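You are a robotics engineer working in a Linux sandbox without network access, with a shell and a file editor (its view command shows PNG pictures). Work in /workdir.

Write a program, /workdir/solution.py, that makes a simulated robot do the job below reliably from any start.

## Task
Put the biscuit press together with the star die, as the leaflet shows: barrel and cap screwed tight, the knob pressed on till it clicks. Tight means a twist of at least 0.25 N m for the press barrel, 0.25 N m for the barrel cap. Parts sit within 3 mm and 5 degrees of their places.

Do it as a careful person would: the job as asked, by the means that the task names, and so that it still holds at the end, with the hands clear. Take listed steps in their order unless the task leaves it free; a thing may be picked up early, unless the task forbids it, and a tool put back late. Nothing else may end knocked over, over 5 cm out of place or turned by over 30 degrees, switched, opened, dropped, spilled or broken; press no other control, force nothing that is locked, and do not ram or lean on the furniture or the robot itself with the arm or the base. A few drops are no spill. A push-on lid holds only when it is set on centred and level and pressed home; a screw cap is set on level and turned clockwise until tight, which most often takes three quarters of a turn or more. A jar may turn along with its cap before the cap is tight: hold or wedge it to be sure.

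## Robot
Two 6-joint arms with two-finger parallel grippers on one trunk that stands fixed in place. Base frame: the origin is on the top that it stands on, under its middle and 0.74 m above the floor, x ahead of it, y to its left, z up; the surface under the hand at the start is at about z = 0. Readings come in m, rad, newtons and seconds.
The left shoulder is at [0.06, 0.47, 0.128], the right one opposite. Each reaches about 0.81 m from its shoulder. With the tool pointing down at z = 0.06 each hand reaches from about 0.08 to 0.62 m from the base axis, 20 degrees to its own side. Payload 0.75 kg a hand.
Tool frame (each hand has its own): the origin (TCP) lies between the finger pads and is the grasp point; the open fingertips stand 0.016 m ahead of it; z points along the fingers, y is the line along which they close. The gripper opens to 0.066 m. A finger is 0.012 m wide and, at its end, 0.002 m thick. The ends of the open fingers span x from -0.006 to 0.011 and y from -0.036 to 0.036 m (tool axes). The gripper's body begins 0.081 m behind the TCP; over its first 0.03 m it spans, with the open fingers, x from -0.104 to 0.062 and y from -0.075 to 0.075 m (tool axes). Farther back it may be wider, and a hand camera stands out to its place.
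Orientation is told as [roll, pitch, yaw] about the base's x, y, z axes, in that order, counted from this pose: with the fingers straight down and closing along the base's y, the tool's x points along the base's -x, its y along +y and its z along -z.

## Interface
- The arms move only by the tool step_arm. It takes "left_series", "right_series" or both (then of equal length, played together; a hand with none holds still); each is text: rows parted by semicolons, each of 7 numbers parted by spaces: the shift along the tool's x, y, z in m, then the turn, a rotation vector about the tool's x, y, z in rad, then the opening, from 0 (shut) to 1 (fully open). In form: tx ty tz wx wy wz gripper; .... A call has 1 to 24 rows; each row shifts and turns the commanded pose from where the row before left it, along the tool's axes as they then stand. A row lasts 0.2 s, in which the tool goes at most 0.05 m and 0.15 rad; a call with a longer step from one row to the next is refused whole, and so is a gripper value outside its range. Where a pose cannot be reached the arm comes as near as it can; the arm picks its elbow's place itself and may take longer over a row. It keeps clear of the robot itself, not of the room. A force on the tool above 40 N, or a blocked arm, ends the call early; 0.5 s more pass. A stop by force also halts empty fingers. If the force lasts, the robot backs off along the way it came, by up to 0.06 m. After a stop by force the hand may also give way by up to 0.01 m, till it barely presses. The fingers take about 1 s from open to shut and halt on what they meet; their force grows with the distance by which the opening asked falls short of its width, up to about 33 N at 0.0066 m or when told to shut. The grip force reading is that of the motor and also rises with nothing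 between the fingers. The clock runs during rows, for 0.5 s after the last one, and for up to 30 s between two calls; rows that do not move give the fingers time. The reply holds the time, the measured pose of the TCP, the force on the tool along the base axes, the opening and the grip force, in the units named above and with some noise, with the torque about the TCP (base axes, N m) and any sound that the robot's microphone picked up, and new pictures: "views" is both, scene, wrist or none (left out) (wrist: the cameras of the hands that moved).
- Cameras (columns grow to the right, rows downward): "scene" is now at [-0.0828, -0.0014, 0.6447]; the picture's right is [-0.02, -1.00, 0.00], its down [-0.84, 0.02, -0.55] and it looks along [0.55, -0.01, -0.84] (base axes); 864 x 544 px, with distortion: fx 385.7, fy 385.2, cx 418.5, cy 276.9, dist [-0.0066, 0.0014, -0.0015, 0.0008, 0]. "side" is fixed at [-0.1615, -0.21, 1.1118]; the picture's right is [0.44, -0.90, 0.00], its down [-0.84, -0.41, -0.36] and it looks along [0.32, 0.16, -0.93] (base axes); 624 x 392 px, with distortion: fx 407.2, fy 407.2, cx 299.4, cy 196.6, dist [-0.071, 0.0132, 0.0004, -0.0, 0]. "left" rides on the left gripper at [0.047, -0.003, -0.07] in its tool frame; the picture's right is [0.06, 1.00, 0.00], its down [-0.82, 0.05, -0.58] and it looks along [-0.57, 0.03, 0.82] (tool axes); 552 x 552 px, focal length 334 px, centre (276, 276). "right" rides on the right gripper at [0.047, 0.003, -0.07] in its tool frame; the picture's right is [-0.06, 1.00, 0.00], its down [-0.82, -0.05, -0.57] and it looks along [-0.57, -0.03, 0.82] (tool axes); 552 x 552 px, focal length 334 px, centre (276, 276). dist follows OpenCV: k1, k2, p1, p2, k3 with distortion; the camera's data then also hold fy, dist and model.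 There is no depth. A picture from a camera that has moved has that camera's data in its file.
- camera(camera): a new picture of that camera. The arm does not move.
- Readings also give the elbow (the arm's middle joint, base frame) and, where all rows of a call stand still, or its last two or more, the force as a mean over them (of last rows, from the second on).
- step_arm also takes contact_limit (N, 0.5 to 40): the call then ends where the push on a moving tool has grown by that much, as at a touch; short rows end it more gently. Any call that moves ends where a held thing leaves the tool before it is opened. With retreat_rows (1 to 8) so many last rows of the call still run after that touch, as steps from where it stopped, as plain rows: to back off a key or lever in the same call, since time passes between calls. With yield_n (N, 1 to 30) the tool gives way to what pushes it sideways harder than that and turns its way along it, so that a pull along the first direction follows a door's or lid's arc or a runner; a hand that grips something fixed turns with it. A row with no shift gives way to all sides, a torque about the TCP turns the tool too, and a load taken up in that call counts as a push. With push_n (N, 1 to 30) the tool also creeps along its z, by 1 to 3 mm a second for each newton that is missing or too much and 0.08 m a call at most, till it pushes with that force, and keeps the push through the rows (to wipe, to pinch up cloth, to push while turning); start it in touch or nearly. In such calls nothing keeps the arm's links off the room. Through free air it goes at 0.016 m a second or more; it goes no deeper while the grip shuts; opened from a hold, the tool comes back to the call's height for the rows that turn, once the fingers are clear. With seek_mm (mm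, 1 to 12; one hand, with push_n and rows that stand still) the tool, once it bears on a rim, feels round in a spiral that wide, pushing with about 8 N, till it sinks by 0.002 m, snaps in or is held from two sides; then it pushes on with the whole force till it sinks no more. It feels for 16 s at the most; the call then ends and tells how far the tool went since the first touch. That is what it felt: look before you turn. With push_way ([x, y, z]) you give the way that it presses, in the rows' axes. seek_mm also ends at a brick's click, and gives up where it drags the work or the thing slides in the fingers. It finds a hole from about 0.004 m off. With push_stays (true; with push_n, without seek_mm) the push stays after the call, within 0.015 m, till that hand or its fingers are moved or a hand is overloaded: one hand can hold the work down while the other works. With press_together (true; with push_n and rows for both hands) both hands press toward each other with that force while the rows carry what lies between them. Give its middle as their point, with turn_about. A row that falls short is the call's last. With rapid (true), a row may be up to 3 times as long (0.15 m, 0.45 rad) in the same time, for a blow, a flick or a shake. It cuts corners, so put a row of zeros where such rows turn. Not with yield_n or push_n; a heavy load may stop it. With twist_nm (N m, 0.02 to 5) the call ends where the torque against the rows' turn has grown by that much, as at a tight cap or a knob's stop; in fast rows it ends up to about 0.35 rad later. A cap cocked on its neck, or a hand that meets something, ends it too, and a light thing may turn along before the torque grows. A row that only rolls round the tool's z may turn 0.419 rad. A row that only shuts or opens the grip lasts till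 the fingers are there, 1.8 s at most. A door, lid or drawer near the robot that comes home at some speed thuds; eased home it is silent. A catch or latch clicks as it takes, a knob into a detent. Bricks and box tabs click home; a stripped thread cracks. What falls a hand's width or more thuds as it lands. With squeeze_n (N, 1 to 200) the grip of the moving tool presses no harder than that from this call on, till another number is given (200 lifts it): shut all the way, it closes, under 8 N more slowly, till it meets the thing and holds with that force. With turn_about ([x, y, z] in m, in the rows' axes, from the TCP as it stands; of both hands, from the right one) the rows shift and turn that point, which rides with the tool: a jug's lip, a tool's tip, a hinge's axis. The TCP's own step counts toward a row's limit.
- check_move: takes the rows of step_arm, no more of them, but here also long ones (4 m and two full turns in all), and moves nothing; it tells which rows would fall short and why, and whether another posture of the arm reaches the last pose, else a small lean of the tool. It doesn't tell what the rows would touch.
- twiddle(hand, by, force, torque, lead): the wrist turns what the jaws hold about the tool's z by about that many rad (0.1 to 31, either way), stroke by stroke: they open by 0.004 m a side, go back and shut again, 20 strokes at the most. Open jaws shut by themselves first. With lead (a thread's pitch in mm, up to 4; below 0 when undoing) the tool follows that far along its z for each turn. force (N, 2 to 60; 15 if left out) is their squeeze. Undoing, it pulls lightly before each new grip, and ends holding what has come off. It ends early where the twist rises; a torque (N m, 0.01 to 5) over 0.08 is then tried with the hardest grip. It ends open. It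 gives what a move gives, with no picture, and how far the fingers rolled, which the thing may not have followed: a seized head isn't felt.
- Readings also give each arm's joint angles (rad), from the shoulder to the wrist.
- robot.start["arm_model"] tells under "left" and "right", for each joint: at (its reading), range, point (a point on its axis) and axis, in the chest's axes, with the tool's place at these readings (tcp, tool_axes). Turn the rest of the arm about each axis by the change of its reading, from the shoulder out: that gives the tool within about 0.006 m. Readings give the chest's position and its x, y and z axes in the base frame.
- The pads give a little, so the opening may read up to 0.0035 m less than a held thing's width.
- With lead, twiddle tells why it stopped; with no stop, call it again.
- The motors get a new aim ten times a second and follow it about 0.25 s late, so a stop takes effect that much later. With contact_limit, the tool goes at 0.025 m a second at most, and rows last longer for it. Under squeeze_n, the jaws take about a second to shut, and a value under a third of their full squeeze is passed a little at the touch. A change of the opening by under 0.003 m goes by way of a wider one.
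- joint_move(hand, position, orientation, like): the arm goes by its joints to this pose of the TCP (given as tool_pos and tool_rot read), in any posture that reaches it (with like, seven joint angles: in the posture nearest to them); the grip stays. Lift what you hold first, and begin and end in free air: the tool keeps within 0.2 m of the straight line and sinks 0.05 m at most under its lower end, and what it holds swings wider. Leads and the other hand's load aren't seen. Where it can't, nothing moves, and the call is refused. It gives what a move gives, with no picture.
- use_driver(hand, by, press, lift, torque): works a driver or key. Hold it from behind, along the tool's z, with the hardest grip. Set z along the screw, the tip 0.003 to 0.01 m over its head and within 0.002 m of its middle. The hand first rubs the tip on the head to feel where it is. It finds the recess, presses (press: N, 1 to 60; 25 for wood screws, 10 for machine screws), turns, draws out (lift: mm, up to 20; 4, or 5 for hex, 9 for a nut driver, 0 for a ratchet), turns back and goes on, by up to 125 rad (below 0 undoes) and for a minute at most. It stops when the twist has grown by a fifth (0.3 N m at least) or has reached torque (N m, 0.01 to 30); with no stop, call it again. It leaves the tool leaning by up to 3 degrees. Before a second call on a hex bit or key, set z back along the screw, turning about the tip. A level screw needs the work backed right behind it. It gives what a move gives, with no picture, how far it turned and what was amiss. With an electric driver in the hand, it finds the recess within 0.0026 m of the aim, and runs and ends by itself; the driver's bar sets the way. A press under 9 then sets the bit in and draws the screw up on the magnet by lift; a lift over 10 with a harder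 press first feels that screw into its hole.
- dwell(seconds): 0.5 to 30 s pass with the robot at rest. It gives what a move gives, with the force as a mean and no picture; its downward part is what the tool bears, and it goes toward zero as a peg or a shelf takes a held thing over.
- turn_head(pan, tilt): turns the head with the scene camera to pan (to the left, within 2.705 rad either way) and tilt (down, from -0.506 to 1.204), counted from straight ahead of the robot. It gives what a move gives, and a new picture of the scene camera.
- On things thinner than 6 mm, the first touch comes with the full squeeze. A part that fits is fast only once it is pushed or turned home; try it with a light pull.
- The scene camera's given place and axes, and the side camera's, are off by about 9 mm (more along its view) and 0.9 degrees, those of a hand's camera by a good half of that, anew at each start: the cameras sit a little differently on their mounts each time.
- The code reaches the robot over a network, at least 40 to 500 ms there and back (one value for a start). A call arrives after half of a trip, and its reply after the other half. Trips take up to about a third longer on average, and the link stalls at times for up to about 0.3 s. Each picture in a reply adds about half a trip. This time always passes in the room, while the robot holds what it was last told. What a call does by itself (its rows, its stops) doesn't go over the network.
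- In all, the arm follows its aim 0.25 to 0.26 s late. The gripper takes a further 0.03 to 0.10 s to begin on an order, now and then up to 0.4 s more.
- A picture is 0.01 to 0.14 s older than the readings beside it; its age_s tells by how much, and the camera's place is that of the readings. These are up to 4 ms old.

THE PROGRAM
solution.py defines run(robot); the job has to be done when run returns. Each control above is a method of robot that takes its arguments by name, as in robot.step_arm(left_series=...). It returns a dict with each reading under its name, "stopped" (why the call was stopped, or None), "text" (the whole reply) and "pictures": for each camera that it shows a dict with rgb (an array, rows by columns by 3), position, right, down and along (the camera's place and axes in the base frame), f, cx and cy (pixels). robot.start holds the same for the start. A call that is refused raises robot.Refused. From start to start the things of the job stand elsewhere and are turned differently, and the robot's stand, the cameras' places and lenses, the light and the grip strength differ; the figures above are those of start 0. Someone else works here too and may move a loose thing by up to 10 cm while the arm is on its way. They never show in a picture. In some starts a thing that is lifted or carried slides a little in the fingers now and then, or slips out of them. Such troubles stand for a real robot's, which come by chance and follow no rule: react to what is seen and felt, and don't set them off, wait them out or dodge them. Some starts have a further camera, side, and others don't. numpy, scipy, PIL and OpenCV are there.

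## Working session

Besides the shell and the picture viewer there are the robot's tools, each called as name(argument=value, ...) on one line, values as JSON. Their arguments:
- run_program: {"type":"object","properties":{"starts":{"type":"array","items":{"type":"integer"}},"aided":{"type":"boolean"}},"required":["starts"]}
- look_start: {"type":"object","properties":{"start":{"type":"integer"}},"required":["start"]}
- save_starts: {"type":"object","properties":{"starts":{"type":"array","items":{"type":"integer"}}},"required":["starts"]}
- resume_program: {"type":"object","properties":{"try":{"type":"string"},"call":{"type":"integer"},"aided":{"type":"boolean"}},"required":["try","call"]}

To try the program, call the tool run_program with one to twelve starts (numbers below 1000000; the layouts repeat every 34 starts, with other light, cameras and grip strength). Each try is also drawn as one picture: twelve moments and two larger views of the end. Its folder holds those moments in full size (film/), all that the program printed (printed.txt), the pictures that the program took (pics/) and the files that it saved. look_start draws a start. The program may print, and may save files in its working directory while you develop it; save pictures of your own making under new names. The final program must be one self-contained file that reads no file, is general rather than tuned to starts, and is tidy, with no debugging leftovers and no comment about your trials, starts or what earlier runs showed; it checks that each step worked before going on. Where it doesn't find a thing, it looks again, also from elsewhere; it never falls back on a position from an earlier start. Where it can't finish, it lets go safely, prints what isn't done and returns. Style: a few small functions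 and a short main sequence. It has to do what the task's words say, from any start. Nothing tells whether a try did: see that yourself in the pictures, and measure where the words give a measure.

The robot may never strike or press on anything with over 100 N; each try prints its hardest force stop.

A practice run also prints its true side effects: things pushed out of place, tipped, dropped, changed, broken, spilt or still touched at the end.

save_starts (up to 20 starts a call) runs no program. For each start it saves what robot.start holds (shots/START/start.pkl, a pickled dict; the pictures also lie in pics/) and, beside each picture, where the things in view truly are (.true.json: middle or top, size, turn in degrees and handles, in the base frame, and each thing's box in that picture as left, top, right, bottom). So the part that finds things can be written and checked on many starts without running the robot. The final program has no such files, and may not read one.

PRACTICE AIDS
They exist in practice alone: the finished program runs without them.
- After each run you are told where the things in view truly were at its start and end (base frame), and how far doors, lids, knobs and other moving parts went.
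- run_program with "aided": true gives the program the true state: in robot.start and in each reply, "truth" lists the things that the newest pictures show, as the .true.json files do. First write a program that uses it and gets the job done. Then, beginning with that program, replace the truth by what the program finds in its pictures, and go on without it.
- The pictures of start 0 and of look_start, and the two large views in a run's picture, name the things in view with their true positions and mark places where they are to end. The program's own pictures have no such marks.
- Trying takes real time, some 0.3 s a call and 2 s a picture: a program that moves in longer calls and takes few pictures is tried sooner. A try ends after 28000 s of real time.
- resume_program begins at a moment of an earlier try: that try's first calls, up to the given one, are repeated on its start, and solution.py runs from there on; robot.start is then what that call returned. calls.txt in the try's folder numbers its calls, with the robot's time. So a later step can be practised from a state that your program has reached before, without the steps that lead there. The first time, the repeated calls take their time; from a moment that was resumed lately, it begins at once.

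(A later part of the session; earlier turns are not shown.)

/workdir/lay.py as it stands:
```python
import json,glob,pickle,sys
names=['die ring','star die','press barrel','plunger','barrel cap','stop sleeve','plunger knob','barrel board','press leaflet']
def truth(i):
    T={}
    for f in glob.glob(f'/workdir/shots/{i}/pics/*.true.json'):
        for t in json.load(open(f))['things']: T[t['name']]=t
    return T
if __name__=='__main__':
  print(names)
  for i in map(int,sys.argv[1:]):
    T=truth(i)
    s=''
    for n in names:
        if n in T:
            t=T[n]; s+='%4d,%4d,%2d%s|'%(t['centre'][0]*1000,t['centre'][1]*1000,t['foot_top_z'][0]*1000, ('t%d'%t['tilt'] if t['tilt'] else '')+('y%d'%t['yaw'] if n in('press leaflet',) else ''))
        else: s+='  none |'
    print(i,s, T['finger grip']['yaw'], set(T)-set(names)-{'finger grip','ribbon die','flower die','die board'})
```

```bash
cd /workdir; cat src/g_survey.py src/h_bench.py src/i_plan.py
```

```text
# ---------------------------------------------------------------- finding things

COLOURS = {  # lower and upper bounds of log(red / green), log(blue / green) and the brightest channel
    "red": ([0.4, -0.6, 0], [3, 0.3, 300]), "yellow": ([-0.15, -4, 120], [0.45, -0.45, 300]),
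    "green": ([-3, -3, 60], [-0.28, -0.33, 300]), "blue": ([-3, 0.1, 60], [0, 3, 300]),
    "black": ([-0.3, -0.5, 0], [0.35, 0.3, 125]), "plain": ([-0.3, -0.5, 40], [0.35, 0.2, 300])}
FOUND = 0.5


def find_leaflet(views, boards):
    shifts = corners(np.arange(0.06, 0.24, 0.003), np.arange(-0.15, 0.2, 0.003), [0])
    tries = []
    for yaw in np.arange(-18, 19, 1.5) * DEG:
        guess = level(*boards[:, :2].mean(0), yaw)
        scores = scan(LEAFLET, views[:1], guess, shifts)
        tries.append((scores.max(), shift(shifts[scores.argmax()]) @ guess))
    guess = max(tries, key=lambda item: item[0])[1]
    return fit(LEAFLET, best_views(LEAFLET, views, guess), guess, [0.004, 0.004, 0.001, 0, 0, 0.02], guess)


def coloured(view, colour):
    ratios = np.log((view.rgb[..., ::2] + 4) / (view.rgb[..., 1:2] + 4))
    features, (low, high) = np.dstack([ratios, view.rgb.max(-1)]), COLOURS[colour]
    return np.maximum(((features > low) & (features < high)).all(-1), view.covered / 2)


def proposals(shape, view, rotations, spots):
    """The likeliest poses of a part that rests, turned in one of these ways, on one of these spots."""
    colour, found, cells = coloured(view, shape.colour), [], {}
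    edges = (view.edge_maps.max(0) * (1 - view.covered) > 0.5).astype(np.uint8)
    pixels, scale = view.project(spots + Z * 0.015), norm(spots - view.camera[:3, 3]) / view.focal[0]
    gaps = sample(cv2.distanceTransform(1 - edges, cv2.DIST_L2, 3), pixels, 1000) * scale
    spots = spots[gaps < shape.corners[:, 0].max() + 5 * MM]
    probes = shape.skin(6 * MM)
    probes = probes[::len(probes) // 16]
    for rotation in rotations:
        offset = -rotation @ shape.middle * [1, 1, 0] - Z * (shape.hull @ rotation[2]).min()
        places = spots[sample(colour, view.project(spots[:, None] + offset + probes @ rotation.T), 0).mean(1) > 0.55]
        tiles = view.project(places) // 90 @ [1, 100]
        for tile in np.unique(tiles):
            here = places[tiles == tile]
            scores = scan(shape, [view], pose(rotation, here.mean(0) + offset), here - here.mean(0))
            for _ in range(3):
                best = here[scores.argmax()]
                found.append((scores.max(), tuple(best // 0.03), pose(rotation, best + offset)))
                scores[norm(here - best) < 0.015] = 0
    for _, cell, place in sorted(found, key=lambda item: -item[0]):
        cells.setdefault(cell, []).append(place)
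    return [place for places in list(cells.values())[:50] for place in places[:4]]


def best_views(shape, views, place, count=6):
    """Those views that show the whole part largest."""
    def worth(view):
        return view.shows(view.project(apply(place, shape.hull))).mean() ** 2 / norm(view.camera[:3, 3] - place[:3, 3])
    return sorted(views, key=worth)[-count:]


def search(shape, views, spots):
    """The pose of a part that may stand or lie on any of these spots, or None."""
    lying = [turn(Z * yaw * DEG) @ turn(Y * tilt * DEG) for tilt in shape.tilts for yaw in range(0, 360, 12)]
    results = [(None, FOUND)]
    for count, (view, rotations) in enumerate(itertools.product(views, ([np.eye(3)], lying))):
        tries = []
        for guess in proposals(shape, view, rotations, spots):
            ray = view.camera[:3, 3] - apply(guess, shape.middle)
            shifts = np.outer(np.arange(-4, 13, 2) * MM, ray / ray[2])[:, None] + corners(*[[-1.5, 0, 1.5]] * 2, [0]) * MM
            near = best_views(shape, views, guess)
            scores = scan(shape, near, guess, shifts.reshape(-1, 3))
            tries.append((scores.max(), shift(shifts.reshape(-1, 3)[scores.argmax()]) @ guess, near))
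        for _, guess, near in sorted(tries, key=lambda item: -item[0])[:5]:
            results.append(fit(shape, near, guess, [0.004] * 3 + [0.1] * 3, shift(apply(guess, shape.middle)), coarse=(6, 4, 3)))
        if max(share for _, share in results) > 0.75 - 0.01 * count:
            break
    return max(results, key=lambda result: result[1])[0]


# ---------------------------------------------------------------- the table and what is on it

SEARCH_ORDER = ["die", "flower die", "ribbon die", "grip", "cap", "barrel", "plunger", "ring", "knob", "sleeve"]
SPARES, CONCENTRIC = ["flower die", "ribbon die"], ["ring", "barrel", "grip", "cap"]
STANDS = [corners((-71, -49), (y - 11, y + 11), (0, 13)) * MM for y in (-75, 0, 75)]
STANDS += [corners((12, 88), (y - 3, y + 3), (0, 13)) * MM for y in (6, 44)]


def part_solids(parts):
    solids = []
    for name, place in parts.items():
        hull = SHAPES[name].hull
        pieces = [hull[hull[:, 2] < 0.02], hull[norm(hull[:, :2]) < 0.005]] if name == "plunger" else [hull]
        solids += [solid(apply(place, piece)) for piece in pieces]
    return solids


def screens(*groups):
    return [(SHAPES[name], place) for parts in groups for name, place in parts.items()]


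class Bench:
    """The arms, the things that stay put, the poses of the parts, and which of those are on the press."""

    def __init__(self, robot):
        readings = dict(robot.start)
        self.robot, self.random = robot, np.random.default_rng(0)
        self.arms = [Arm(robot, hand, readings) for hand in SHOULDER]
        self.fixtures, self.parts, self.press = [], {}, []

    def set_up(self):
        self.boards, views = calibrate(self.robot, self.arms, self.random)
        leaflet, share = find_leaflet(views, self.boards)
        if share < FOUND:
            raise Trouble("the leaflet is not to be seen")
        self.scene_camera, sheet = views[0].camera, apply(leaflet, LEAFLET.hull)
        blocks = TRUNK + [np.vstack([sheet, sheet + X * 0.3, sheet * [1, 1, 0]])]
        blocks += [apply(level(*self.boards[0]), stand) for stand in STANDS]
        blocks += [apply(level(*board), corners((-1, 1), (-1, 1), (0, 1)) * [*size / 2, BOARD_TOP - 3 * MM])
                   for board, size in zip(self.boards, BOARD_SIZES)]
        self.fixtures = [FLOOR, back_wall(self.boards, 0.38)] + [solid(block) for block in blocks]
        self.find(SEARCH_ORDER, views)

    def room(self, arm, without=(), width=None):
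        """The room of an arm with its load, leaving out the parts that it is meant to touch."""
        other = self.arms[arm is self.arms[0]]
        parts = {name: place for name, place in {**self.parts, **other.carried(other.tool)}.items() if name not in without}
        solids = self.fixtures + part_solids(parts) + [solid(block) for block in other.blocks()]
        load = [apply(held, SHAPES[name].skin(8 * MM)) for name, held in arm.load.items() if name not in without]
        return Room(arm, solids, float(arm.reading("width")) if width is None else width, load)

    def off_boards(self, points):
        """How far the points lie outside each board."""
        return np.array([(abs(apply(inverse(level(*board)), points))[:, :2] - size / 2).max(1)
                         for board, size in zip(self.boards, BOARD_SIZES)])

    def ground(self, xs, ys):
        """A grid of points on the table and the boards, and their distances from the taller fixtures."""
        spots = corners(xs, ys, [0])
        spots[:, 2] = BOARD_TOP * (self.off_boards(spots).min(0) < 0)
        return spots, Room(self.arms[0], self.fixtures[1:]).distances(spots + Z * 0.015)[:len(TRUNK) + 2].min(0)

    def record(self, name, place):
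        """Notes where a part is; the whole press follows any of its close-fitting parts."""
        if name in self.press and name in CONCENTRIC:
            move = shift((place - self.parts[name])[:3, 3] * [1, 1, 0])
            self.parts.update({other: move @ self.parts[other] for other in self.press})
        self.parts[name] = place

    def sight(self, name, views, doubt):
        """Measures a part's pose anew from pictures of the place where it is expected."""
        guess, shape = self.parts[name], SHAPES[name]
        for view in views:
            view.screens = screens(self.parts, view.carried)
        place, share = locate(shape, views, guess, doubt, shift(apply(guess, 2 * shape.middle)))
        if share < FOUND:
            raise Trouble(f"the {name} is not where it was expected")
        self.record(name, place)
        return place

    def still_there(self, name, views, least):
        shape, place = SHAPES[name], self.parts[name]
        views = best_views(shape, views, place, 4)
        for view in views:
            view.screens = screens(self.parts)
        return fit(shape, views, place, [0.001] * 3 + [0.01] * 3, shift(place[:3, 3]))[1] > least

    def find(self, names, views):
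        """Searches the whole table for these parts."""
        spots, free = self.ground(np.arange(-0.14, 0.6, 0.003), np.arange(-0.56, 0.56, 0.003))
        for name in sorted(SEARCH_ORDER, key=names.__contains__):
            if name in names:
                before = self.parts.pop(name, None)
                rise = before[2, 3] - self.parts["ring"][2, 3] if name in self.press[1:] else 0
                place = search(SHAPES[name], views, spots[free > 0] + Z * rise)
                if place is not None or name in self.press:
                    self.parts[name] = before
                    self.record(name, before if place is None else place)
            for view in views if name in self.parts and name not in self.press else ():
                view.cover(apply(self.parts[name], SHAPES[name].hull), 1)

    def park(self):
        for arm in self.arms:
            if abs(arm.joints - arm.home).max() > 0.1:
                self.room(arm).travel(arm.home)

    def survey(self):
        """Checks with the arms parked that every part is where it was, and looks for those that are not."""
        self.park()
        views = [View(self.robot.camera(camera="scene")["pictures"]["scene"])]
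        views[0].camera = self.scene_camera
        top = [name for name in self.press if name in CONCENTRIC][-1:]
        names = top + [name for name in SEARCH_ORDER if name not in self.press and (name in self.parts or name not in SPARES)]
        lost = [name for name in names if name not in self.parts or not self.still_there(name, views, 0.45)]
        if lost:
            for arm in self.arms:
                views += board_views(Room(arm, [FLOOR - [0, 0, 0, 0.19]] + self.fixtures), self.boards, 5, self.random)
            lost = [name for name in lost if name not in self.parts or not self.still_there(name, views, 0.65)]
            for view in views:
                view.screens = []
            self.find(lost, views)


# ---------------------------------------------------------------- choosing grasps and places

SLIGHT, STEEP = (0, 15, -15, 30, -30), (45, -45, 55, -55, 70, -70, 85, -85)
GRASPS = {  # the contact's height on the part and distance ahead of the TCP, the width there, the tilts from its axis
    "ring": [(10, 9, 56, SLIGHT)],
    "die": [(2.5, 13.5, 47, SLIGHT[:3])],
    "barrel": [(93.5, 3, 54, SLIGHT), (58, 9, 47, STEEP[2:])],
    "plunger": [(130, 11, 9, (0, 15, -15, -30, -45, -55, -70, -85))],
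    "grip": [(3, 10, 60, SLIGHT)],
    "cap": [(9.5, 9, 55, SLIGHT)],
    "sleeve": [(12, 10, 20, SLIGHT + STEEP)],
    "knob": [(21.5, 8, 33, SLIGHT + STEEP)],
}
PLAY, APPROACH, BACK = 14 * MM, 45 * MM, 65 * MM
STROKE = (-2.7, 2.5)


def hold(height, ahead, azimuth=0.0, tilt=0):
    """The tool's pose in a part's frame; height and ahead are in mm, the tilt in degrees."""
    return pose(tool_rotation(azimuth, tilt * DEG), Z * height * MM) @ shift([-1.5 * MM, 0, -ahead * MM])


def azimuths(name):
    return np.arange(0, 360, 180 if name == "grip" else 15) * DEG


def way_in(tool):
    """The steepest way down that runs between the fingers."""
    return unit(tool[:3, 1] * tool[2, 1] - Z)


def cheapest(options, name):
    cost, *choice = min(options, key=lambda option: option[0], default=[np.inf])
    if cost == np.inf:
        raise NoRoom(name)
    return choice


def plan_grasp(bench, name, goals, rise):
    """The arm, the hold and its width with which a part is best brought to one of these poses from above."""
    place, options = bench.parts[name], []
    lifted = apply(shift(Z * 8 * MM) @ place, SHAPES[name].skin(8 * MM))
    if bench.room(bench.arms[0], [name] + bench.press).distances(lifted)[len(bench.fixtures):].min() < -2 * MM:
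        raise NoRoom(name)
    upward = 0.0 if name == "grip" else np.arctan2(place[2, 1], place[2, 0])
    for arm, (height, ahead, width, tilts) in itertools.product(bench.arms, GRASPS[name]):
        opening = min(width * MM + PLAY, FULL_OPENING)
        here, there = bench.room(arm, [name], opening), bench.room(arm, [name] + bench.press, opening)
        for tilt in tilts:
            holds = [hold(height, ahead, upward + azimuth, tilt) for azimuth in azimuths(name)]
            picks = [(here.strain(tool, -way_in(tool) * (APPROACH + 0.02)) + 3 * tool[2, 1] ** 2, inverse(place) @ tool)
                     for tool in place @ holds if tool[2, 2] < -0.5 and abs(tool[2, 1]) < 0.55]
            if min((cost for cost, _ in picks), default=np.inf) < np.inf:
                put = min(there.strain(goal @ grasp, Z * rise) for goal in goals for grasp in holds)
                options += [(cost + put + abs(tilt) / 60, arm, grasp, width * MM) for cost, grasp in picks]
    return cheapest(options, name)


def plan_put(bench, arm, goals, rise):
    """The pose, of these or turned about their axes, to which the gripped part is best brought from above."""
    room = bench.room(arm, [*arm.load, *bench.press], min(arm.reading("width") + PLAY, FULL_OPENING))
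    goals = [goal @ level(0, 0, azimuth) for goal in goals for azimuth in azimuths(arm.gripped)]
    return cheapest([(room.strain(goal @ inverse(arm.held), Z * rise), goal) for goal in goals], arm.gripped)[0]


def turning_hold(arm, name, place):
    """The straight hold on a part that leaves the wrist a whole stroke to turn."""
    height, ahead = GRASPS[name][0][:2]
    return hold(height, ahead, arm.solve(place @ hold(height, ahead))[5] - STROKE[0])


def plan_turning(bench, name, moves, side):
    """Which arm turns a part, which holds the press from the side, how the press is moved for that, and the side hold."""
    options, place = [], bench.parts[name]
    for (worker, helper), move in itertools.product((bench.arms, bench.arms[::-1]), moves):
        above, beside = bench.room(worker, bench.press, FULL_OPENING), bench.room(helper, bench.press, FULL_OPENING)
        cost = sum(above.strain(at @ turning_hold(worker, name, at), Z * rise)
                   for at, rise in ((place, APPROACH + 0.02), (move @ place, 0.01)))
        for azimuth in np.arange(0, 360, 7.5) * DEG:
            grasp = hold(*side[:2], azimuth, side[2])
            tool = shift((move @ bench.parts["ring"])[:3, 3]) @ grasp
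            options.append((cost + beside.strain(tool, -tool[:3, 2] * BACK), worker, helper, move, grasp))
    return cheapest(options, name)


def spacing(spots, name, place):
    """How far the spots are from a part, as seen from above."""
    points = apply(place, SHAPES[name].skin(15 * MM))
    return norm(spots[:, None, :2] - points[:, :2]).min(1)


def flat_spots(bench):
    """Spots on the bare table or the plain board, their distances from tall fixtures and from the farther shoulder."""
    spots, free = bench.ground(np.arange(0, 0.5, 0.01), np.arange(-0.4, 0.401, 0.01))
    outside = bench.off_boards(spots)
    good = (outside[0] > 0.04) & (abs(outside[1]) > 0.04) & (free > 0.05)
    return spots[good], free[good], np.max([norm((spots[good] - at)[:, :2]) for at in SHOULDER.values()], 0)


def choose_site(bench):
    """The spot that both arms reach and where the press has the most room."""
    spots, free, reach = flat_spots(bench)
    cost = np.exp((reach - 0.515) / 0.015) + np.exp((0.07 - free) / 0.015)
    for name, place in bench.parts.items():
        if name != "ring" and name not in bench.press:
            crowding = np.exp((0.07 - spacing(spots, name, place)) / 0.02)
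            cost += crowding if name in SPARES + ["die", "grip"] else np.minimum(crowding, 1.5)
    return spots[cost.argmin()]


def parking_spots(bench, name, site):
    """A few poses away from everything else in which a part may be stood."""
    spots, free, reach = flat_spots(bench)
    room = np.min([free, norm(spots - site) - 0.06] + [spacing(spots, *item) for item in bench.parts.items()
                                                       if item[0] != name], 0)
    cost, goals = np.exp((0.08 - room) / 0.02) + reach, []
    for _ in range(4):
        goals.append(shift(spots[cost.argmin()]))
        cost[norm(spots - goals[-1][:3, 3]) < 0.1] = np.inf
    return goals
```

```bash
cd /workdir; cat src/j_moves.py src/k_steps.py
```

```text
# ---------------------------------------------------------------- picking, placing and turning

HELD = np.array([0.0015, 0.0006, 0.0015, 0.01, 0.03, 0.01])
LOOSE = np.array([0.003, 0.003, 0.001, 0.02, 0.02, 0.02])
STANDING = np.array([0.002, 0.002, 0.001, 0.004, 0.004, 0.02])


def measure_load(arm, view):
    """Finds anew how the load sits in the fingers."""
    for doubt in (HELD, 3 * HELD):
        place, share = locate(SHAPES[arm.gripped], [view], arm.tool @ arm.held, doubt, arm.tool)
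        if share > FOUND:
            arm.load = arm.carried(inverse(arm.tool) @ place @ inverse(arm.held))
            return
    raise Trouble(f"the {arm.gripped} is not seen in the hand")


def inspect(bench, arm, name, tool):
    """Pictures of a part from two places near this tool pose from which much of it shows."""
    room, view, options, views = bench.room(arm), arm.view(bench.robot.start["pictures"][arm.hand]), [], []
    for offset in corners(*[np.arange(-3, 4) * 0.03] * 2, (0.02, 0.05)):
        joints = room.posture(shift(offset) @ tool, arm.solve(tool))
        if joints is not None and room.clearance(joints) > 0.012:
            view.camera, view.screens = arm.camera(joints), screens(bench.parts, arm.carried(shift(offset) @ tool))
            shown = view.shows(view.outline(SHAPES[name], bench.parts[name], 4)[1]).sum()
            options.append((-shown * (1 - 3 * norm(offset)), offset, joints))
    best, joints = cheapest(options, name)
    others = [option for option in options if norm(option[1] - best) > 0.055] or options
    for joints in (cheapest(others, name)[1], joints):
        bench.room(arm).travel(joints)
        views.append(arm.look())
        if arm.load:
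            measure_load(arm, views[-1])
        views[-1].carried = arm.carried(arm.tool)
    return views


def come_over(bench, arm, tool):
    room = bench.room(arm)
    room.travel(room.posture(shift(Z * 0.015) @ tool, arm.solve(tool)))
    arm.hover(tool)


def clasp(arm, name, width):
    arm.grip(0)
    if not -6 * MM < arm.reading("width") - width < 3 * MM:
        raise Trouble(f"the fingers did not close on the {name}")


def take_hold(bench, arm, name, grasp, width):
    way = way_in(bench.parts[name] @ grasp)
    arm.grip(FULL_OPENING)
    views = inspect(bench, arm, name, shift(-way * APPROACH) @ bench.parts[name] @ grasp)
    tool = bench.sight(name, views, STANDING if name in bench.press else LOOSE) @ grasp
    arm.grip(width + PLAY)
    come_over(bench, arm, shift(-way * APPROACH) @ tool)
    if arm.creep(tool, Z * 0.01, way) > 4 * MM:
        raise Trouble(f"the fingers met something on their way to the {name}")
    clasp(arm, name, width)


def lift(bench, arm, names):
    arm.load = {name: inverse(arm.tool) @ bench.parts.pop(name) for name in names}
    arm.line(shift(-way_in(arm.tool) * 0.05) @ arm.tool)
    measure_load(arm, arm.look())


def fetch(bench, name, goals, rise):
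    """Picks a part up so that it can be brought to one of the goals; returns the arm."""
    if name not in bench.parts:
        raise Trouble(f"the {name} is not to be seen")
    arm, grasp, width = plan_grasp(bench, name, goals, rise)
    take_hold(bench, arm, name, grasp, width)
    lift(bench, arm, [name])
    return arm


def poise(bench, arm, goal):
    """Brings the load to this pose in the air, and again if it is seen to have slid."""
    for _ in range(3):
        come_over(bench, arm, goal @ inverse(arm.held))
        measure_load(arm, arm.look())
        if lean(arm.tool @ arm.held) < 1.5 * DEG:
            break


def lower(arm, goal, height):
    """Lowers the load along the goal's axis to this height; returns how far it stays above."""
    goal = shift(Z * (height - goal[2, 3])) @ goal
    return arm.creep(goal @ inverse(arm.held), arm.held[:3, 3])


def let_go(bench, arm, rise=APPROACH):
    arm.ease()
    bench.parts.update(arm.carried(arm.tool))
    arm.load = {}
    arm.grip(arm.reading("width") + PLAY)
    arm.line(shift(-way_in(arm.tool) * rise) @ arm.tool)


def set_down(bench, arm, goals):
    goal = plan_put(bench, arm, goals, APPROACH)
    poise(bench, arm, shift(Z * 0.025) @ goal)
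    if lower(arm, goal, goal[2, 3] - 1.5 * MM) > 6 * MM:
        raise Trouble(f"the {arm.gripped} met something on its way down")
    let_go(bench, arm)


def move(bench, name, goals):
    arm = fetch(bench, name, goals, APPROACH)
    set_down(bench, arm, goals)
    bench.sight(name, inspect(bench, arm, name, arm.tool), LOOSE)
    bench.park()


@contextlib.contextmanager
def beside(bench, helper, name, place, grasp):
    """Puts the open fingers round a part from the side, and takes them away again afterwards."""
    room, back = bench.room(helper), grasp @ shift(-Z * BACK)
    helper.grip(FULL_OPENING)
    room.travel(room.posture(shift(place[:3, 3] + Z * 0.035) @ back))
    helper.line(shift(place[:3, 3] + Z * 0.008) @ back, 0.3)
    view = helper.look()
    view.screens = screens(bench.parts, *[arm.carried(arm.tool) for arm in bench.arms])
    place, share = locate(SHAPES[name], [view], place, STANDING)
    if share < FOUND:
        raise Trouble(f"the {name} is not where the other hand should hold it")
    tool = shift(place[:3, 3]) @ grasp
    try:
        if helper.creep(tool, Z * 0.005, tool[:3, 2], 3 * MM) > 5 * MM:
            raise Trouble(f"the fingers met something on their way to the {name}")
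        yield
    finally:
        helper.grip(FULL_OPENING)
        helper.line(shift(Z * 0.005) @ helper.tool @ shift(-Z * BACK))


def roll(arm, step, end, **options):
    return arm.play([[0, 0, step * 0.4 * MM * (step > 0), 0, 0, step]] * round((end - arm.joints[5]) / step), **options)


def stroke(arm):
    """Turns what the hand holds clockwise as far as the wrist goes; returns whether it has come tight."""
    def twist():
        return arm.reading("wrist_torque")[2]

    free = []
    while arm.joints[5] < STROKE[1] - 0.1:
        stopped = roll(arm, 0.06, min(arm.joints[5] + (1.4 if free else 0.3), STROKE[1]), twist_nm=0.2, may_stop=True)
        friction = np.clip(np.median(free or [0.1]), 0.06, 0.18)
        for _ in range(10 if stopped or twist() > friction + 0.15 else 0):
            if twist() > friction + 0.34:
                return True
            roll(arm, 0.03, arm.joints[5] + 0.03)
        free.append(twist())
    return False


# ---------------------------------------------------------------- the leaflet's steps

SEATS = {"ring": 0, "die": 4, "barrel": 8.5, "plunger": 8.5, "grip": 103.5, "cap": 109.5, "sleeve": 125.5, "knob": 152.5}
FITTING = {  # the part that it is aimed at, the one that it is checked against, its heights once entered and when let go
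    "die": ("ring", "ring", 21, 21), "barrel": ("ring", "ring", 15, 15), "plunger": ("barrel", "barrel", 110, 8.5),
    "grip": ("barrel", "barrel", 113, 103.5), "cap": ("plunger", "grip", 145, 115.5),
    "sleeve": ("plunger", "cap", 156, 125.5), "knob": ("plunger", "cap", 158, 152.5)}
MOVABLE = ["ring", "barrel", "plunger", "cap", "sleeve", "knob"]


def top_of(name, place):
    return apply(place, 2 * SHAPES[name].middle)


def on_press(bench, height):
    return shift(bench.parts["ring"][:3, 3] + Z * height * MM)


def confirm(bench, arm, name, height):
    """Checks in pictures that a part sits on the press, centred, level and at this height."""
    base = FITTING[name][1]
    views = inspect(bench, arm, name, arm.tool)
    expected = shift(bench.sight(base, views, STANDING)[:3, 3] + Z * (height - SEATS[base]) * MM)
    bench.parts[name] = pose(bench.parts[name][:3, :3], expected[:3, 3])
    place = bench.sight(name, views, [0.0007, 0.0007, 0.002, 0.02, 0.02, 0.05])
    miss = top_of(name, place) - top_of(name, expected)
    if norm(miss[:2]) > (5 if name == "plunger" else 3) * MM or abs(miss[2]) > 1.8 * MM or lean(place) > 4 * DEG:
        raise Trouble(f"the {name} sits {norm(miss) / MM:.1f} mm and {lean(place) / DEG:.1f} degrees from its place")


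def enter(bench, arm, name, rise):
    """Aims the load at the press and lowers it till it has entered; returns its goal there, or None."""
    target, _, entered, last = FITTING[name]
    goal = plan_put(bench, arm, [on_press(bench, last)], rise + 0.02)
    views = inspect(bench, arm, target, shift(Z * rise) @ goal @ inverse(arm.held))
    doubt = STANDING * [1, 1, 0.5, 3, 3, 1] if target == "plunger" else STANDING
    goal[:2, 3] = top_of(target, bench.sight(target, views, doubt))[:2]
    poise(bench, arm, shift(Z * rise) @ goal)
    height = on_press(bench, entered)[2, 3]
    if lower(arm, goal, height - MM) > 2.5 * MM and target != "plunger" and name != "die":
        arm.seek()
    if (arm.tool @ arm.held)[2, 3] < height + (4 if name == "die" else 1.5) * MM:
        return goal
    arm.line(shift(Z * (goal[2, 3] + rise + 0.01 - (arm.tool @ arm.held)[2, 3])) @ arm.tool, 0.3)
    return None


def push_home(bench, arm, name, goal):
    """Takes a part that has entered down to where it is let go."""
    goal[:2, 3], arm.heard = on_press(bench, 0)[:2, 3], ""
    if lower(arm, goal, goal[2, 3] - MM) > 2.5 * MM and name == "cap":
        arm.seek()
    for force in (8, 16, 24) if name == "knob" else ():
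        if not arm.heard:
            arm.play([np.zeros(6)] * 10, push_n=force, push_way=(-arm.tool[2, :3]).tolist())


def mount(bench, name):
    if name in bench.press:
        return
    last = FITTING[name][3]
    seat = on_press(bench, last)
    rise = max(max(top_of(part, bench.parts[part])[2] for part in bench.press) - seat[2, 3], 0) + 0.018
    arm = fetch(bench, name, [seat], rise + 0.03)
    for _ in range(3):
        goal = enter(bench, arm, name, rise)
        if goal is not None:
            break
    else:
        raise Trouble(f"the {name} does not go onto the press")
    if FITTING[name][2] > last:
        push_home(bench, arm, name, goal)
    let_go(bench, arm)
    resting = SEATS[name] if name == "die" else last
    bench.parts[name] = shift(on_press(bench, resting)[:3, 3] - goal[:3, 3]) @ goal
    confirm(bench, arm, name, resting)
    bench.press.append(name)


def place_ring(bench):
    """Stands the ring where both hands can work on it, after making room there."""
    site = choose_site(bench)
    for name in MOVABLE[1:]:
        if name in bench.parts and spacing(site[None], name, bench.parts[name])[0] < 0.065:
            move(bench, name, parking_spots(bench, name, site))
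    if "ring" not in bench.parts or norm(bench.parts["ring"][:3, 3] - site) > 0.01:
        move(bench, "ring", [shift(site)])
    if lean(bench.parts["ring"]) > 3 * DEG:
        raise Trouble("the ring does not stand level")
    bench.parts["ring"], bench.press = shift([*bench.parts["ring"][:2, 3], site[2]]), ["ring"]


def tighten_barrel(bench):
    """One hand lifts the press and turns the barrel; the other holds the ring during each stroke."""
    moves = [shift(offset) for offset in corners((-0.03, 0, 0.04), (-0.04, 0, 0.04), [0.08])]
    worker, helper, aloft, side = plan_turning(bench, "barrel", moves, (9, 8, 80))
    take_hold(bench, worker, "barrel", turning_hold(worker, "barrel", bench.parts["barrel"]), 54 * MM)
    goal = aloft @ bench.parts["barrel"]
    lift(bench, worker, ["barrel", "ring", "die"])
    goal = goal @ turning_hold(worker, "barrel", goal)
    worker.line(goal, 0.3)
    with beside(bench, helper, "ring", worker.tool @ worker.load["ring"], side):
        for _ in range(4):
            clasp(helper, "ring", 56 * MM)
            if stroke(worker):
                break
            helper.grip(FULL_OPENING)
            roll(worker, -0.2, STROKE[0])
        else:
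            raise Trouble("the barrel does not come tight")
    bench.room(helper).travel(helper.home)
    for name in ("ring", "die"):
        worker.load[name] = worker.held @ shift(Z * (SEATS[name] - SEATS["barrel"]) * MM)
    set_down(bench, worker, [shift(choose_site(bench) + Z * SEATS["barrel"] * MM)])
    confirm(bench, worker, "barrel", SEATS["barrel"])


def tighten_cap(bench):
    """One hand holds the barrel; the other turns the cap and takes a new hold for each stroke."""
    worker, helper, _, side = plan_turning(bench, "cap", [np.eye(4)], (71.5, 4, 82))
    with beside(bench, helper, "barrel", bench.parts["barrel"], shift(-Z * SEATS["barrel"] * MM) @ side):
        clasp(helper, "barrel", 47 * MM)
        for _ in range(5):
            take_hold(bench, worker, "cap", turning_hold(worker, "cap", bench.parts["cap"]), 55 * MM)
            worker.ease()
            tight = stroke(worker)
            let_go(bench, worker)
            if tight:
                break
        else:
            raise Trouble("the cap does not come tight")
    bench.room(helper).travel(helper.home)
    confirm(bench, worker, "cap", SEATS["cap"])


def free_hands(bench):
    """Sets down what is still carried, and opens any hand that is left shut or close to something."""
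    for arm in bench.arms:
        if arm.load and arm.reading("width") > 3 * MM:
            name = arm.gripped
            if name in bench.press:
                set_down(bench, arm, [shift(choose_site(bench) + Z * norm((arm.held - arm.load["ring"])[:3, 3]))])
            else:
                set_down(bench, arm, parking_spots(bench, name, on_press(bench, 0)[:3, 3] if bench.press else choose_site(bench)))
        elif arm.opening == 0 or bench.room(arm).clearance(arm.joints) < 0.01:
            arm.load = {}
            let_go(bench, arm)


def make_room(bench, name):
    """Moves aside the loose part that is nearest to this one."""
    place = bench.parts[name][:3, 3] if name in bench.parts else on_press(bench, 0)[:3, 3]
    loose = [other for other in MOVABLE if other in bench.parts and other not in bench.press + [name]]
    if loose:
        other = min(loose, key=lambda other: spacing(place[None], other, bench.parts[other])[0])
        move(bench, other, parking_spots(bench, other, choose_site(bench)))


def attempt(bench, step, *arguments):
    """Does a step; after a mishap it frees the hands, looks round and begins that step anew."""
    last = None
    for _ in range(5):
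        try:
            free_hands(bench)
            bench.survey()
            if isinstance(last, NoRoom):
                make_room(bench, last.name)
            return step(bench, *arguments)
        except Trouble as trouble:
            print(f"Mishap: {trouble}.")
            last = trouble
    raise last


STEPS = [("stand the ring", place_ring), ("lay the star die in", mount, "die"), ("set the barrel in", mount, "barrel"),
         ("screw the barrel tight", tighten_barrel), ("put the plunger in", mount, "plunger"),
         ("put the finger grip on", mount, "grip"), ("set the cap on", mount, "cap"), ("screw the cap tight", tighten_cap),
         ("put the sleeve on", mount, "sleeve"), ("press the knob on", mount, "knob")]


def run(robot):
    bench, left = Bench(robot), list(STEPS)
    try:
        bench.set_up()
        while left:
            attempt(bench, *left[0][1:])
            del left[0]
        print("The press is put together.")
    except Trouble as trouble:
        print(f"Stopped: {trouble}. Not done: {', '.join(step[0] for step in left)}.")
    with contextlib.suppress(Trouble):
        free_hands(bench)
        bench.park()
```

```bash
cd /workdir; cat dev/hooks.py dev/mock.py dev/none.py dev/off.py; cat dev/mock.txt | tail -40
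```

```text
# ======== development hooks
import pickle, os, sys, time, glob, traceback
np.set_printoptions(precision=1, suppress=True, linewidth=200)
S = dict(n=0, t=0, pic=0, truth={})
def log(*a):
    with open('log.txt', 'a') as f: print('%4d %4.0f' % (S['n'], S['t']), *a, file=f)
def show(T): return '%s tilt %s' % (T[:3, 3] * 1e3, T[:2, 2] / DEG)
class Proxy:
    def __init__(s, robot): s.r = robot; s.start = dict(robot.start); s.Refused = robot.Refused
    def __getattr__(s, name):
        def f(**a):
            S['n'] += 1
            try: r = getattr(s.r, name)(**a)
            except s.r.Refused as e: log('  ** REFUSED', name, e); raise
            S['t'] = r.get('t', S['t'])
            for t in r.get('truth', []): S['truth'][t['name']] = t
            odd = [l for l in r['text'].split('\n') if l and not l.startswith(('left_', 'right_', 'chest', 'head', 't:', 'stops so far')) and 'allow a turn' not in l]
            if odd and name not in ('camera', 'turn_head'): log('  **', name, str(odd)[:330])
            return r
        return f
def overlay(views, shape, T, tag):
    ims = []
    for v in views[-3:]:
        im = np.ascontiguousarray(np.clip(v.rgb, 0, 255).astype(np.uint8)[..., ::-1])
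        for u in v.outline(shape, T, 6)[1]: cv2.circle(im, tuple(np.round(np.clip(u, -999, 1999) * 16).astype(int)), 14, (255, 255, 0), -1, cv2.LINE_AA, 4)
        ims.append(cv2.copyMakeBorder(im, 0, 552 - len(im), 0, 0, 0))
    cv2.imwrite('o%04d_%s.jpg' % (S['n'], tag), np.hstack(ims))
def named(shape): return next((n for n, s in SHAPES.items() if s is shape), 'leaflet')
def wrap(owner, name):
    def deco(f):
        old = owner[name] if isinstance(owner, dict) else getattr(owner, name)
        new = lambda *a, **k: f(old, *a, **k)
        owner.__setitem__(name, new) if isinstance(owner, dict) else setattr(owner, name, new)
    return deco
G = globals()
@wrap(G, 'locate')
def _(old, shape, views, guess, doubt, pivot=None):
    T, s = old(shape, views, guess, doubt, pivot); who = sys._getframe(2).f_code.co_name
    log('   ', who[:7], named(shape), show(T), 'moved', (apply(T, shape.middle) - apply(guess, shape.middle)) * 1e3, 'share %.2f' % s); overlay(views, shape, T, named(shape)[:6] + '_' + who[:4]); return T, s
@wrap(G, 'search')
def _(old, shape, views, spots):
    T = old(shape, views, spots); log('   search', named(shape), None if T is None else show(T)); return T
@wrap(Bench, 'still_there')
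def _(old, b, name, views, least):
    r = old(b, name, views, least)
    if not r: log('   not there:', name, len(views))
    return r
@wrap(G, 'adjust')
def _(old, *a):
    r = old(*a); log('calibrated', np.array(r[1]) * 100, r[0] * 1e3); return r
@wrap(G, 'plan_grasp')
def _(old, b, name, *a):
    arm, g, w = old(b, name, *a); log('  grasp', name, arm.hand, 'tilt', round(np.arcsin(-g[2, 0]) / DEG), 'q', arm.solve(b.parts[name] @ g)); return arm, g, w
@wrap(G, 'plan_turning')
def _(old, *a):
    r = old(*a); log('  worker', r[0].hand, r[2][:3, 3] * 1e3, r[3][:3, 2]); return r
@wrap(Arm, 'creep')
def _(old, arm, target, point=np.zeros(3), *a, **k):
    n = S['n']; r = old(arm, target, point, *a, **k)
    log('    creep', arm.hand, 'left %.1f' % (r * 1e3), 'miss', (apply(target, point) - apply(arm.tool, point)) * 1e3, 'calls', S['n'] - n, 'F', arm.reading('wrist_force'), 'q', arm.joints); return r
@wrap(Arm, 'ease')
def _(old, arm):
    f, z = arm.reading('wrist_force')[2], arm.tool[2, 3]; old(arm)
    if f >= 3: log('    ease %.1f -> %.1f dz %.1f' % (f, arm.reading('wrist_force')[2], (arm.tool[2, 3] - z) * 1e3))
@wrap(Arm, 'grip')
def _(old, arm, w):
    T, o = arm.tool, arm.opening; old(arm, w)
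    if w == 0 or o == 0: log('    grip', arm.hand, 'w %.1f' % (arm.reading('width') * 1e3), 'gf', arm.reading('gripper_force'), 'moved', (arm.tool - T)[:3, 3] * 1e3, 'F', arm.reading('wrist_force'))
@wrap(Arm, 'seek')
def _(old, arm):
    T = arm.tool; old(arm); log('    SEEK moved', (arm.tool - T)[:3, 3] * 1e3, 'F', arm.reading('wrist_force'))
@wrap(G, 'roll')
def _(old, arm, *a, **k):
    r = old(arm, *a, **k); other = 'left' if arm.hand == 'right' else 'right'
    log('     j5 %.2f Mz %.2f other %.2f' % (arm.joints[5], arm.reading('wrist_torque')[2], arm.readings[other + '_wrist_torque'][2]), 'F', arm.reading('wrist_force'), arm.tool[:3, 3] * 1e3, 'w %.1f' % (arm.reading('width') * 1e3)); return r
_init = Trouble.__init__
def _loud(self, *a): _init(self, *a); log('!!!! TROUBLE', *a, [f.name for f in traceback.extract_stack()[-7:-1] if f.name not in ('_', '<lambda>')])
Trouble.__init__ = _loud
@wrap(G, 'attempt')
def _(old, b, step, *a):
    k = next(i for i, s in enumerate(STEPS) if s[1:] == (step, *a)); log('STEP', k, STEPS[k][0], 'cpu %.0f' % time.process_time())
    b.arms[0].call('dwell', seconds=.5)
    state = {n: v for n, v in vars(b).items() if n not in ('robot', 'arms')}; arms = [{n: v for n, v in vars(x).items() if n not in ('robot', 'readings')} for x in b.arms]
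    pickle.dump((k, S['n'], state, arms, {h: {**b.robot.start['pictures'][h], 'rgb': None} for h in SHOULDER}), open('ck_%.1f_%d.pkl' % (S['t'], S['n']), 'wb')); log('checkpoint call', S['n'])
    return old(b, step, *a)
@wrap(Bench, 'set_up')
def _(old, b):
    if b.robot.start['t'] == 0: return old(b)
    f = sorted(glob.glob('/workdir/runs/*/ck_%.1f_*.pkl' % b.robot.start['t']))[-1]; k, S['n'], state, arms, pics = pickle.load(open(f, 'rb')); log('resumed', f)
    vars(b).update(state); [vars(x).update(s) for x, s in zip(b.arms, arms)]; S['n'] -= 0
    b.robot.start['pictures'] = {h: {**p, 'rgb': np.zeros((552, 552, 3), np.uint8)} for h, p in pics.items()}
    del sys._getframe(2).f_locals['left'][:k]
@wrap(G, 'run')
def _(old, robot):
    try: old(Proxy(robot))
    except Exception: log(traceback.format_exc()); raise
    log('END cpu %.0f' % time.process_time())
_run = run
def run(robot): _run(robot)
import sys,time,pickle;sys.path[:0]=['/workdir/dev','/workdir']
import sol;from sol import *
from lay import truth
from off import NAMES
np.set_printoptions(precision=2,suppress=True,linewidth=200)
START=pickle.load(open('/workdir/shots/0/start.pkl','rb'))
class R:
    class Refused(Exception):pass
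    def __init__(s):
        s.q={h:joints_for(h,pose(DOWN,SHOULDER[h]+[.22,0,.17])) for h in SHOULDER};s.w={h:.066 for h in SHOULDER};s.n=0;s.pics=0;s.start={**s.rep(),'pictures':START['pictures']}
    def rep(s):
        s.n+=1;d={'stopped':None,'heard':'snap'}
        for h in SHOULDER: d.update({h+'_joint angles':np.insert(s.q[h]*JOINT_SIGNS[h],2,0),h+'_tool_pos':tool_pose(h,s.q[h])[:3,3],h+'_width':s.w[h],h+'_wrist_force':[0,0,0],h+'_wrist_torque':[0,0,0]})
        return d
    def joint_move(s,hand,position,orientation,like): s.q[hand]=np.delete(like,2)*JOINT_SIGNS[hand];return s.rep()
    def dwell(s,seconds):return s.rep()
    def camera(s,camera):s.pics+=1;return {'pictures':START['pictures']}
    def step_arm(s,**a):
        for h in SHOULDER:
            for r in a[h+'_series'].split(';') if h+'_series' in a else ():
                r=np.array(r.split(),float);T=tool_pose(h,s.q[h])@nudge(r[:6]);s.q[h]=joints_for(h,T,s.q[h])
                if not in_range(s.q[h]) and not getattr(s,'warned',0): print('   OUT OF RANGE',s.q[h]);s.warned=1
                if r[6]>0:s.w[h]=r[6]*.066
        return s.rep()
sol.locate=lambda shape,views,guess,doubt,pivot=None:(guess,.9)
def clasp(arm,name,width): arm.robot.w[arm.hand]=width-.002;arm.grip(0)
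sol.clasp=clasp
def stroke(arm):
    sol.roll(arm,.06,1.0)
    if not arm.load: B.parts['cap']=on_press(B,109.5)
    return True
sol.stroke=stroke
Bench.survey=Bench.park
Bench.find=lambda *a:None
_pg=sol.plan_grasp
def pg(b,name,goals,rise):
    arm,g,w=_pg(b,name,goals,rise);T=b.parts[name]@g;q=arm.solve(T)
    LOG.append('%s:%s t%d c%.0f'%(name,arm.hand[0],round(np.arcsin(-g[2,0])/DEG),1e3*np.sort(b.room(arm,[name],min(.066,w+PLAY)).gaps(q))[1]));return arm,g,w
sol.plan_grasp=pg
_pt=sol.plan_turning
def pt(*a):
    r=_pt(*a);LOG.append('TURN '+r[0].hand[0]);return r
sol.plan_turning=pt
for k in sys.argv[1:]:
    sign=-1 if k[0]=='-' else 1;T=truth(abs(int(k)));r=R();B=Bench(r);LOG=[];t0=time.time()
    boards=np.array([[*T[n]['centre'][:2],(T[n]['yaw']+90)*DEG] for n in('die board','barrel board')])
    t=T.get('press leaflet',{'centre':[boards[0,0]+.24,boards[:,1].mean()+.02],'yaw':-90});L=level(*t['centre'][:2],(t['yaw']+90)*DEG)@shift([-.0965,0,0])
    sol.calibrate=lambda *a:(boards,[View(START['pictures']['scene'])]);sol.find_leaflet=lambda *a:(L,1)
    B.set_up()
    for n,m in NAMES.items():
        if n in T:
            t=T[n];Q=turn(Z*(t['yaw']+sign*90)*DEG)@turn(Y*t['tilt']*DEG);B.parts[m]=pose(Q,t['centre']-Q@SHAPES[m].middle)
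        else: print(k,'no truth',n)
    print(k,'site',choose_site(B)*1e3,end=' ')
    try:
        for s in STEPS: attempt(B,*s[1:])
    except Trouble as e: print('FAILED',s[0],e)
    print(' | '.join(LOG),'calls',r.n,'pics',r.pics,'cpu %.0f'%(time.time()-t0),flush=True)

import sys,pickle,glob,os,time;sys.path.insert(0,'/workdir/dev')
from sol import *
np.set_printoptions(precision=2,suppress=True,linewidth=200)
def mk(p): return View({**p,'rgb':cv2.imdecode(p['rgb'],1)})
def load(k,redo=False):
    f=sorted(glob.glob(f'/workdir/runs/*_start{k}/data.pkl'))[-1];D=pickle.load(open(f,'rb'));scene=mk(D['scene']);views=[]
    arms=[Arm(None,h,{}) for h in('left','right')]
    for vs in D['views']:
        views.append([])
        for p,q,c in vs:
            v=mk(p);v.joints=q;v.covered=np.unpackbits(c).reshape(552,552).astype(np.float32);views[-1].append(v)
    allv=[scene]+views[0]+views[1];c=f[:-4]+'_cal.pkl'
    if redo or not os.path.exists(c):
        b,m=adjust(arms,scene,views,D['boards0']);pickle.dump((b,[a.errors for a in arms],[v.camera for v in allv]),open(c,'wb'))
    b,e,cams=pickle.load(open(c,'rb'))
    for a,x in zip(arms,e):a.errors=x
    for v,x in zip(allv,cams):v.camera=x
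    T=D['truth'];tb=np.array([T[n]['centre'] for n in('die board','barrel board')])[:,:2]
    d=b[1,:2]-b[0,:2];e=tb[1]-tb[0];yaw=np.arctan2(*d[::-1])-np.arctan2(*e[::-1]);G=level(*b[:,:2].mean(0),yaw)@level(*-tb.mean(0),0)
    return arms,b,allv,T,G
def draw(view,items,step=4,s=1):
    im=np.ascontiguousarray(np.clip(view.rgb,0,255).astype(np.uint8)[...,::-1]);im=cv2.resize(im,None,fx=s,fy=s,interpolation=cv2.INTER_CUBIC)
    for it in items:
        px=view.outline(*it,step)[1] if isinstance(it,tuple) else view.project(it)
        for u in px: cv2.circle(im,tuple(np.round((np.clip(u,-999,1999)+.5)*s*16-8).astype(int)),12,(255,0,255),-1,cv2.LINE_AA,4)
    return im
NAMES={'die ring':'ring','star die':'die','press barrel':'barrel','plunger':'plunger','finger grip':'grip','barrel cap':'cap','stop sleeve':'sleeve','plunger knob':'knob','flower die':'flower die','ribbon die':'ribbon die'}
Mishap: the right arm finds no free way.
FAILED screw the cap tight the right arm finds no free way
barrel:r t0 c62 | ring:r t0 c40 | die:r t0 c16 | barrel:r t0 c63 | TURN r | plunger:l t-30 c120 | grip:r t-15 c7 | cap:l t15 c11 | TURN l calls 555 pics 62 cpu 45
12 site [170.   0.   0.] plunger:l t0 c116 | ring:r t0 c42 | die:r t0 c16 | barrel:l t0 c79 | TURN r | plunger:l t15 c133 | grip:r t0 c8 | cap:l t0 c40 | TURN r | sleeve:r t0 c14 | knob:r t15 c21 calls 693 pics 80 cpu 37
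13 site [230. -10.   0.] Mishap: the right arm finds no free way.
Mishap: the right arm finds no free way.
Mishap: the right arm finds no free way.
Mishap: the right arm finds no free way.
Mishap: the right arm finds no free way.
FAILED screw the cap tight the right arm finds no free way
ring:r t0 c47 | die:r t0 c16 | barrel:l t0 c67 | TURN r | plunger:r t15 c98 | grip:r t0 c8 | cap:l t-15 c34 | TURN l calls 513 pics 56 cpu 37
14 site [260.   0.   0.] Mishap: the left arm finds no free way.
Mishap: the left arm finds no free way.
Mishap: the left arm finds no free way.
Mishap: the left arm finds no free way.
Mishap: the left arm finds no free way.
FAILED screw the cap tight the left arm finds no free way
ring:l t0 c39 | die:r t0 c16 | barrel:l t55 c30 | TURN r | plunger:l t-30 c98 | grip:r t-15 c7 | cap:l t-15 c22 | TURN r calls 501 pics 56 cpu 37
15 site [200.   0.   0.] Mishap: the left arm finds no free way.
Mishap: the left arm finds no free way.
Mishap: the left arm finds no free way.
Mishap: the left arm finds no free way.
Mishap: the left arm finds no free way.
FAILED screw the cap tight the left arm finds no free way
cap:l t0 c56 | ring:l t0 c33 | die:r t0 c16 | barrel:l t0 c79 | TURN l | plunger:l t15 c89 | grip:r t0 c7 | cap:l t0 c44 | TURN r calls 563 pics 62 cpu 43
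16 site [160.   0.   0.] plunger:l t0 c104 | ring:r t0 c22 | die:r t0 c16 | barrel:l t0 c71 | TURN r | plunger:l t15 c121 | grip:r t0 c7 | cap:l t0 c45 | TURN r | sleeve:r t0 c21 | knob:r t-55 c13 calls 702 pics 80 cpu 39
17 site [180.   0.   0.] ring:r t0 c39 | die:r t0 c16 | barrel:l t0 c76 | TURN l | plunger:r t15 c98 | grip:r t0 c7 | cap:l t0 c22 | TURN l | sleeve:r t0 c21 | knob:l t15 c19 calls 647 pics 74 cpu 32
18 site [140.  10.   0.] ring:l t0 c49 | die:r t0 c16 | barrel:r t0 c68 | TURN l | plunger:l t15 c103 | grip:r t0 c8 | cap:l t0 c47 | TURN r | sleeve:r t0 c38 | knob:r t15 c21 calls 650 pics 74 cpu 28
19 site [170.   0.   0.] Mishap: the left arm finds no free way.
Mishap: the left arm finds no free way.
Mishap: the left arm finds no free way.
Mishap: the left arm finds no free way.
Mishap: the left arm finds no free way.
FAILED screw the cap tight the left arm finds no free way
ring:l t0 c43 | die:r t0 c16 | barrel:l t0 c79 | TURN l | plunger:l t-70 c28 | grip:r t0 c7 | cap:l t-15 c5 | TURN r | TURN r | TURN r | TURN r | TURN r calls 766 pics 68 cpu 54
Traceback (most recent call last):
  File "/workdir/dev/mock.py", line 46, in <module>
    boards=np.array([[*T[n]['centre'][:2],(T[n]['yaw']+90)*DEG] for n in('die board','barrel board')])
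                       ~^^^
KeyError: 'barrel board'
```

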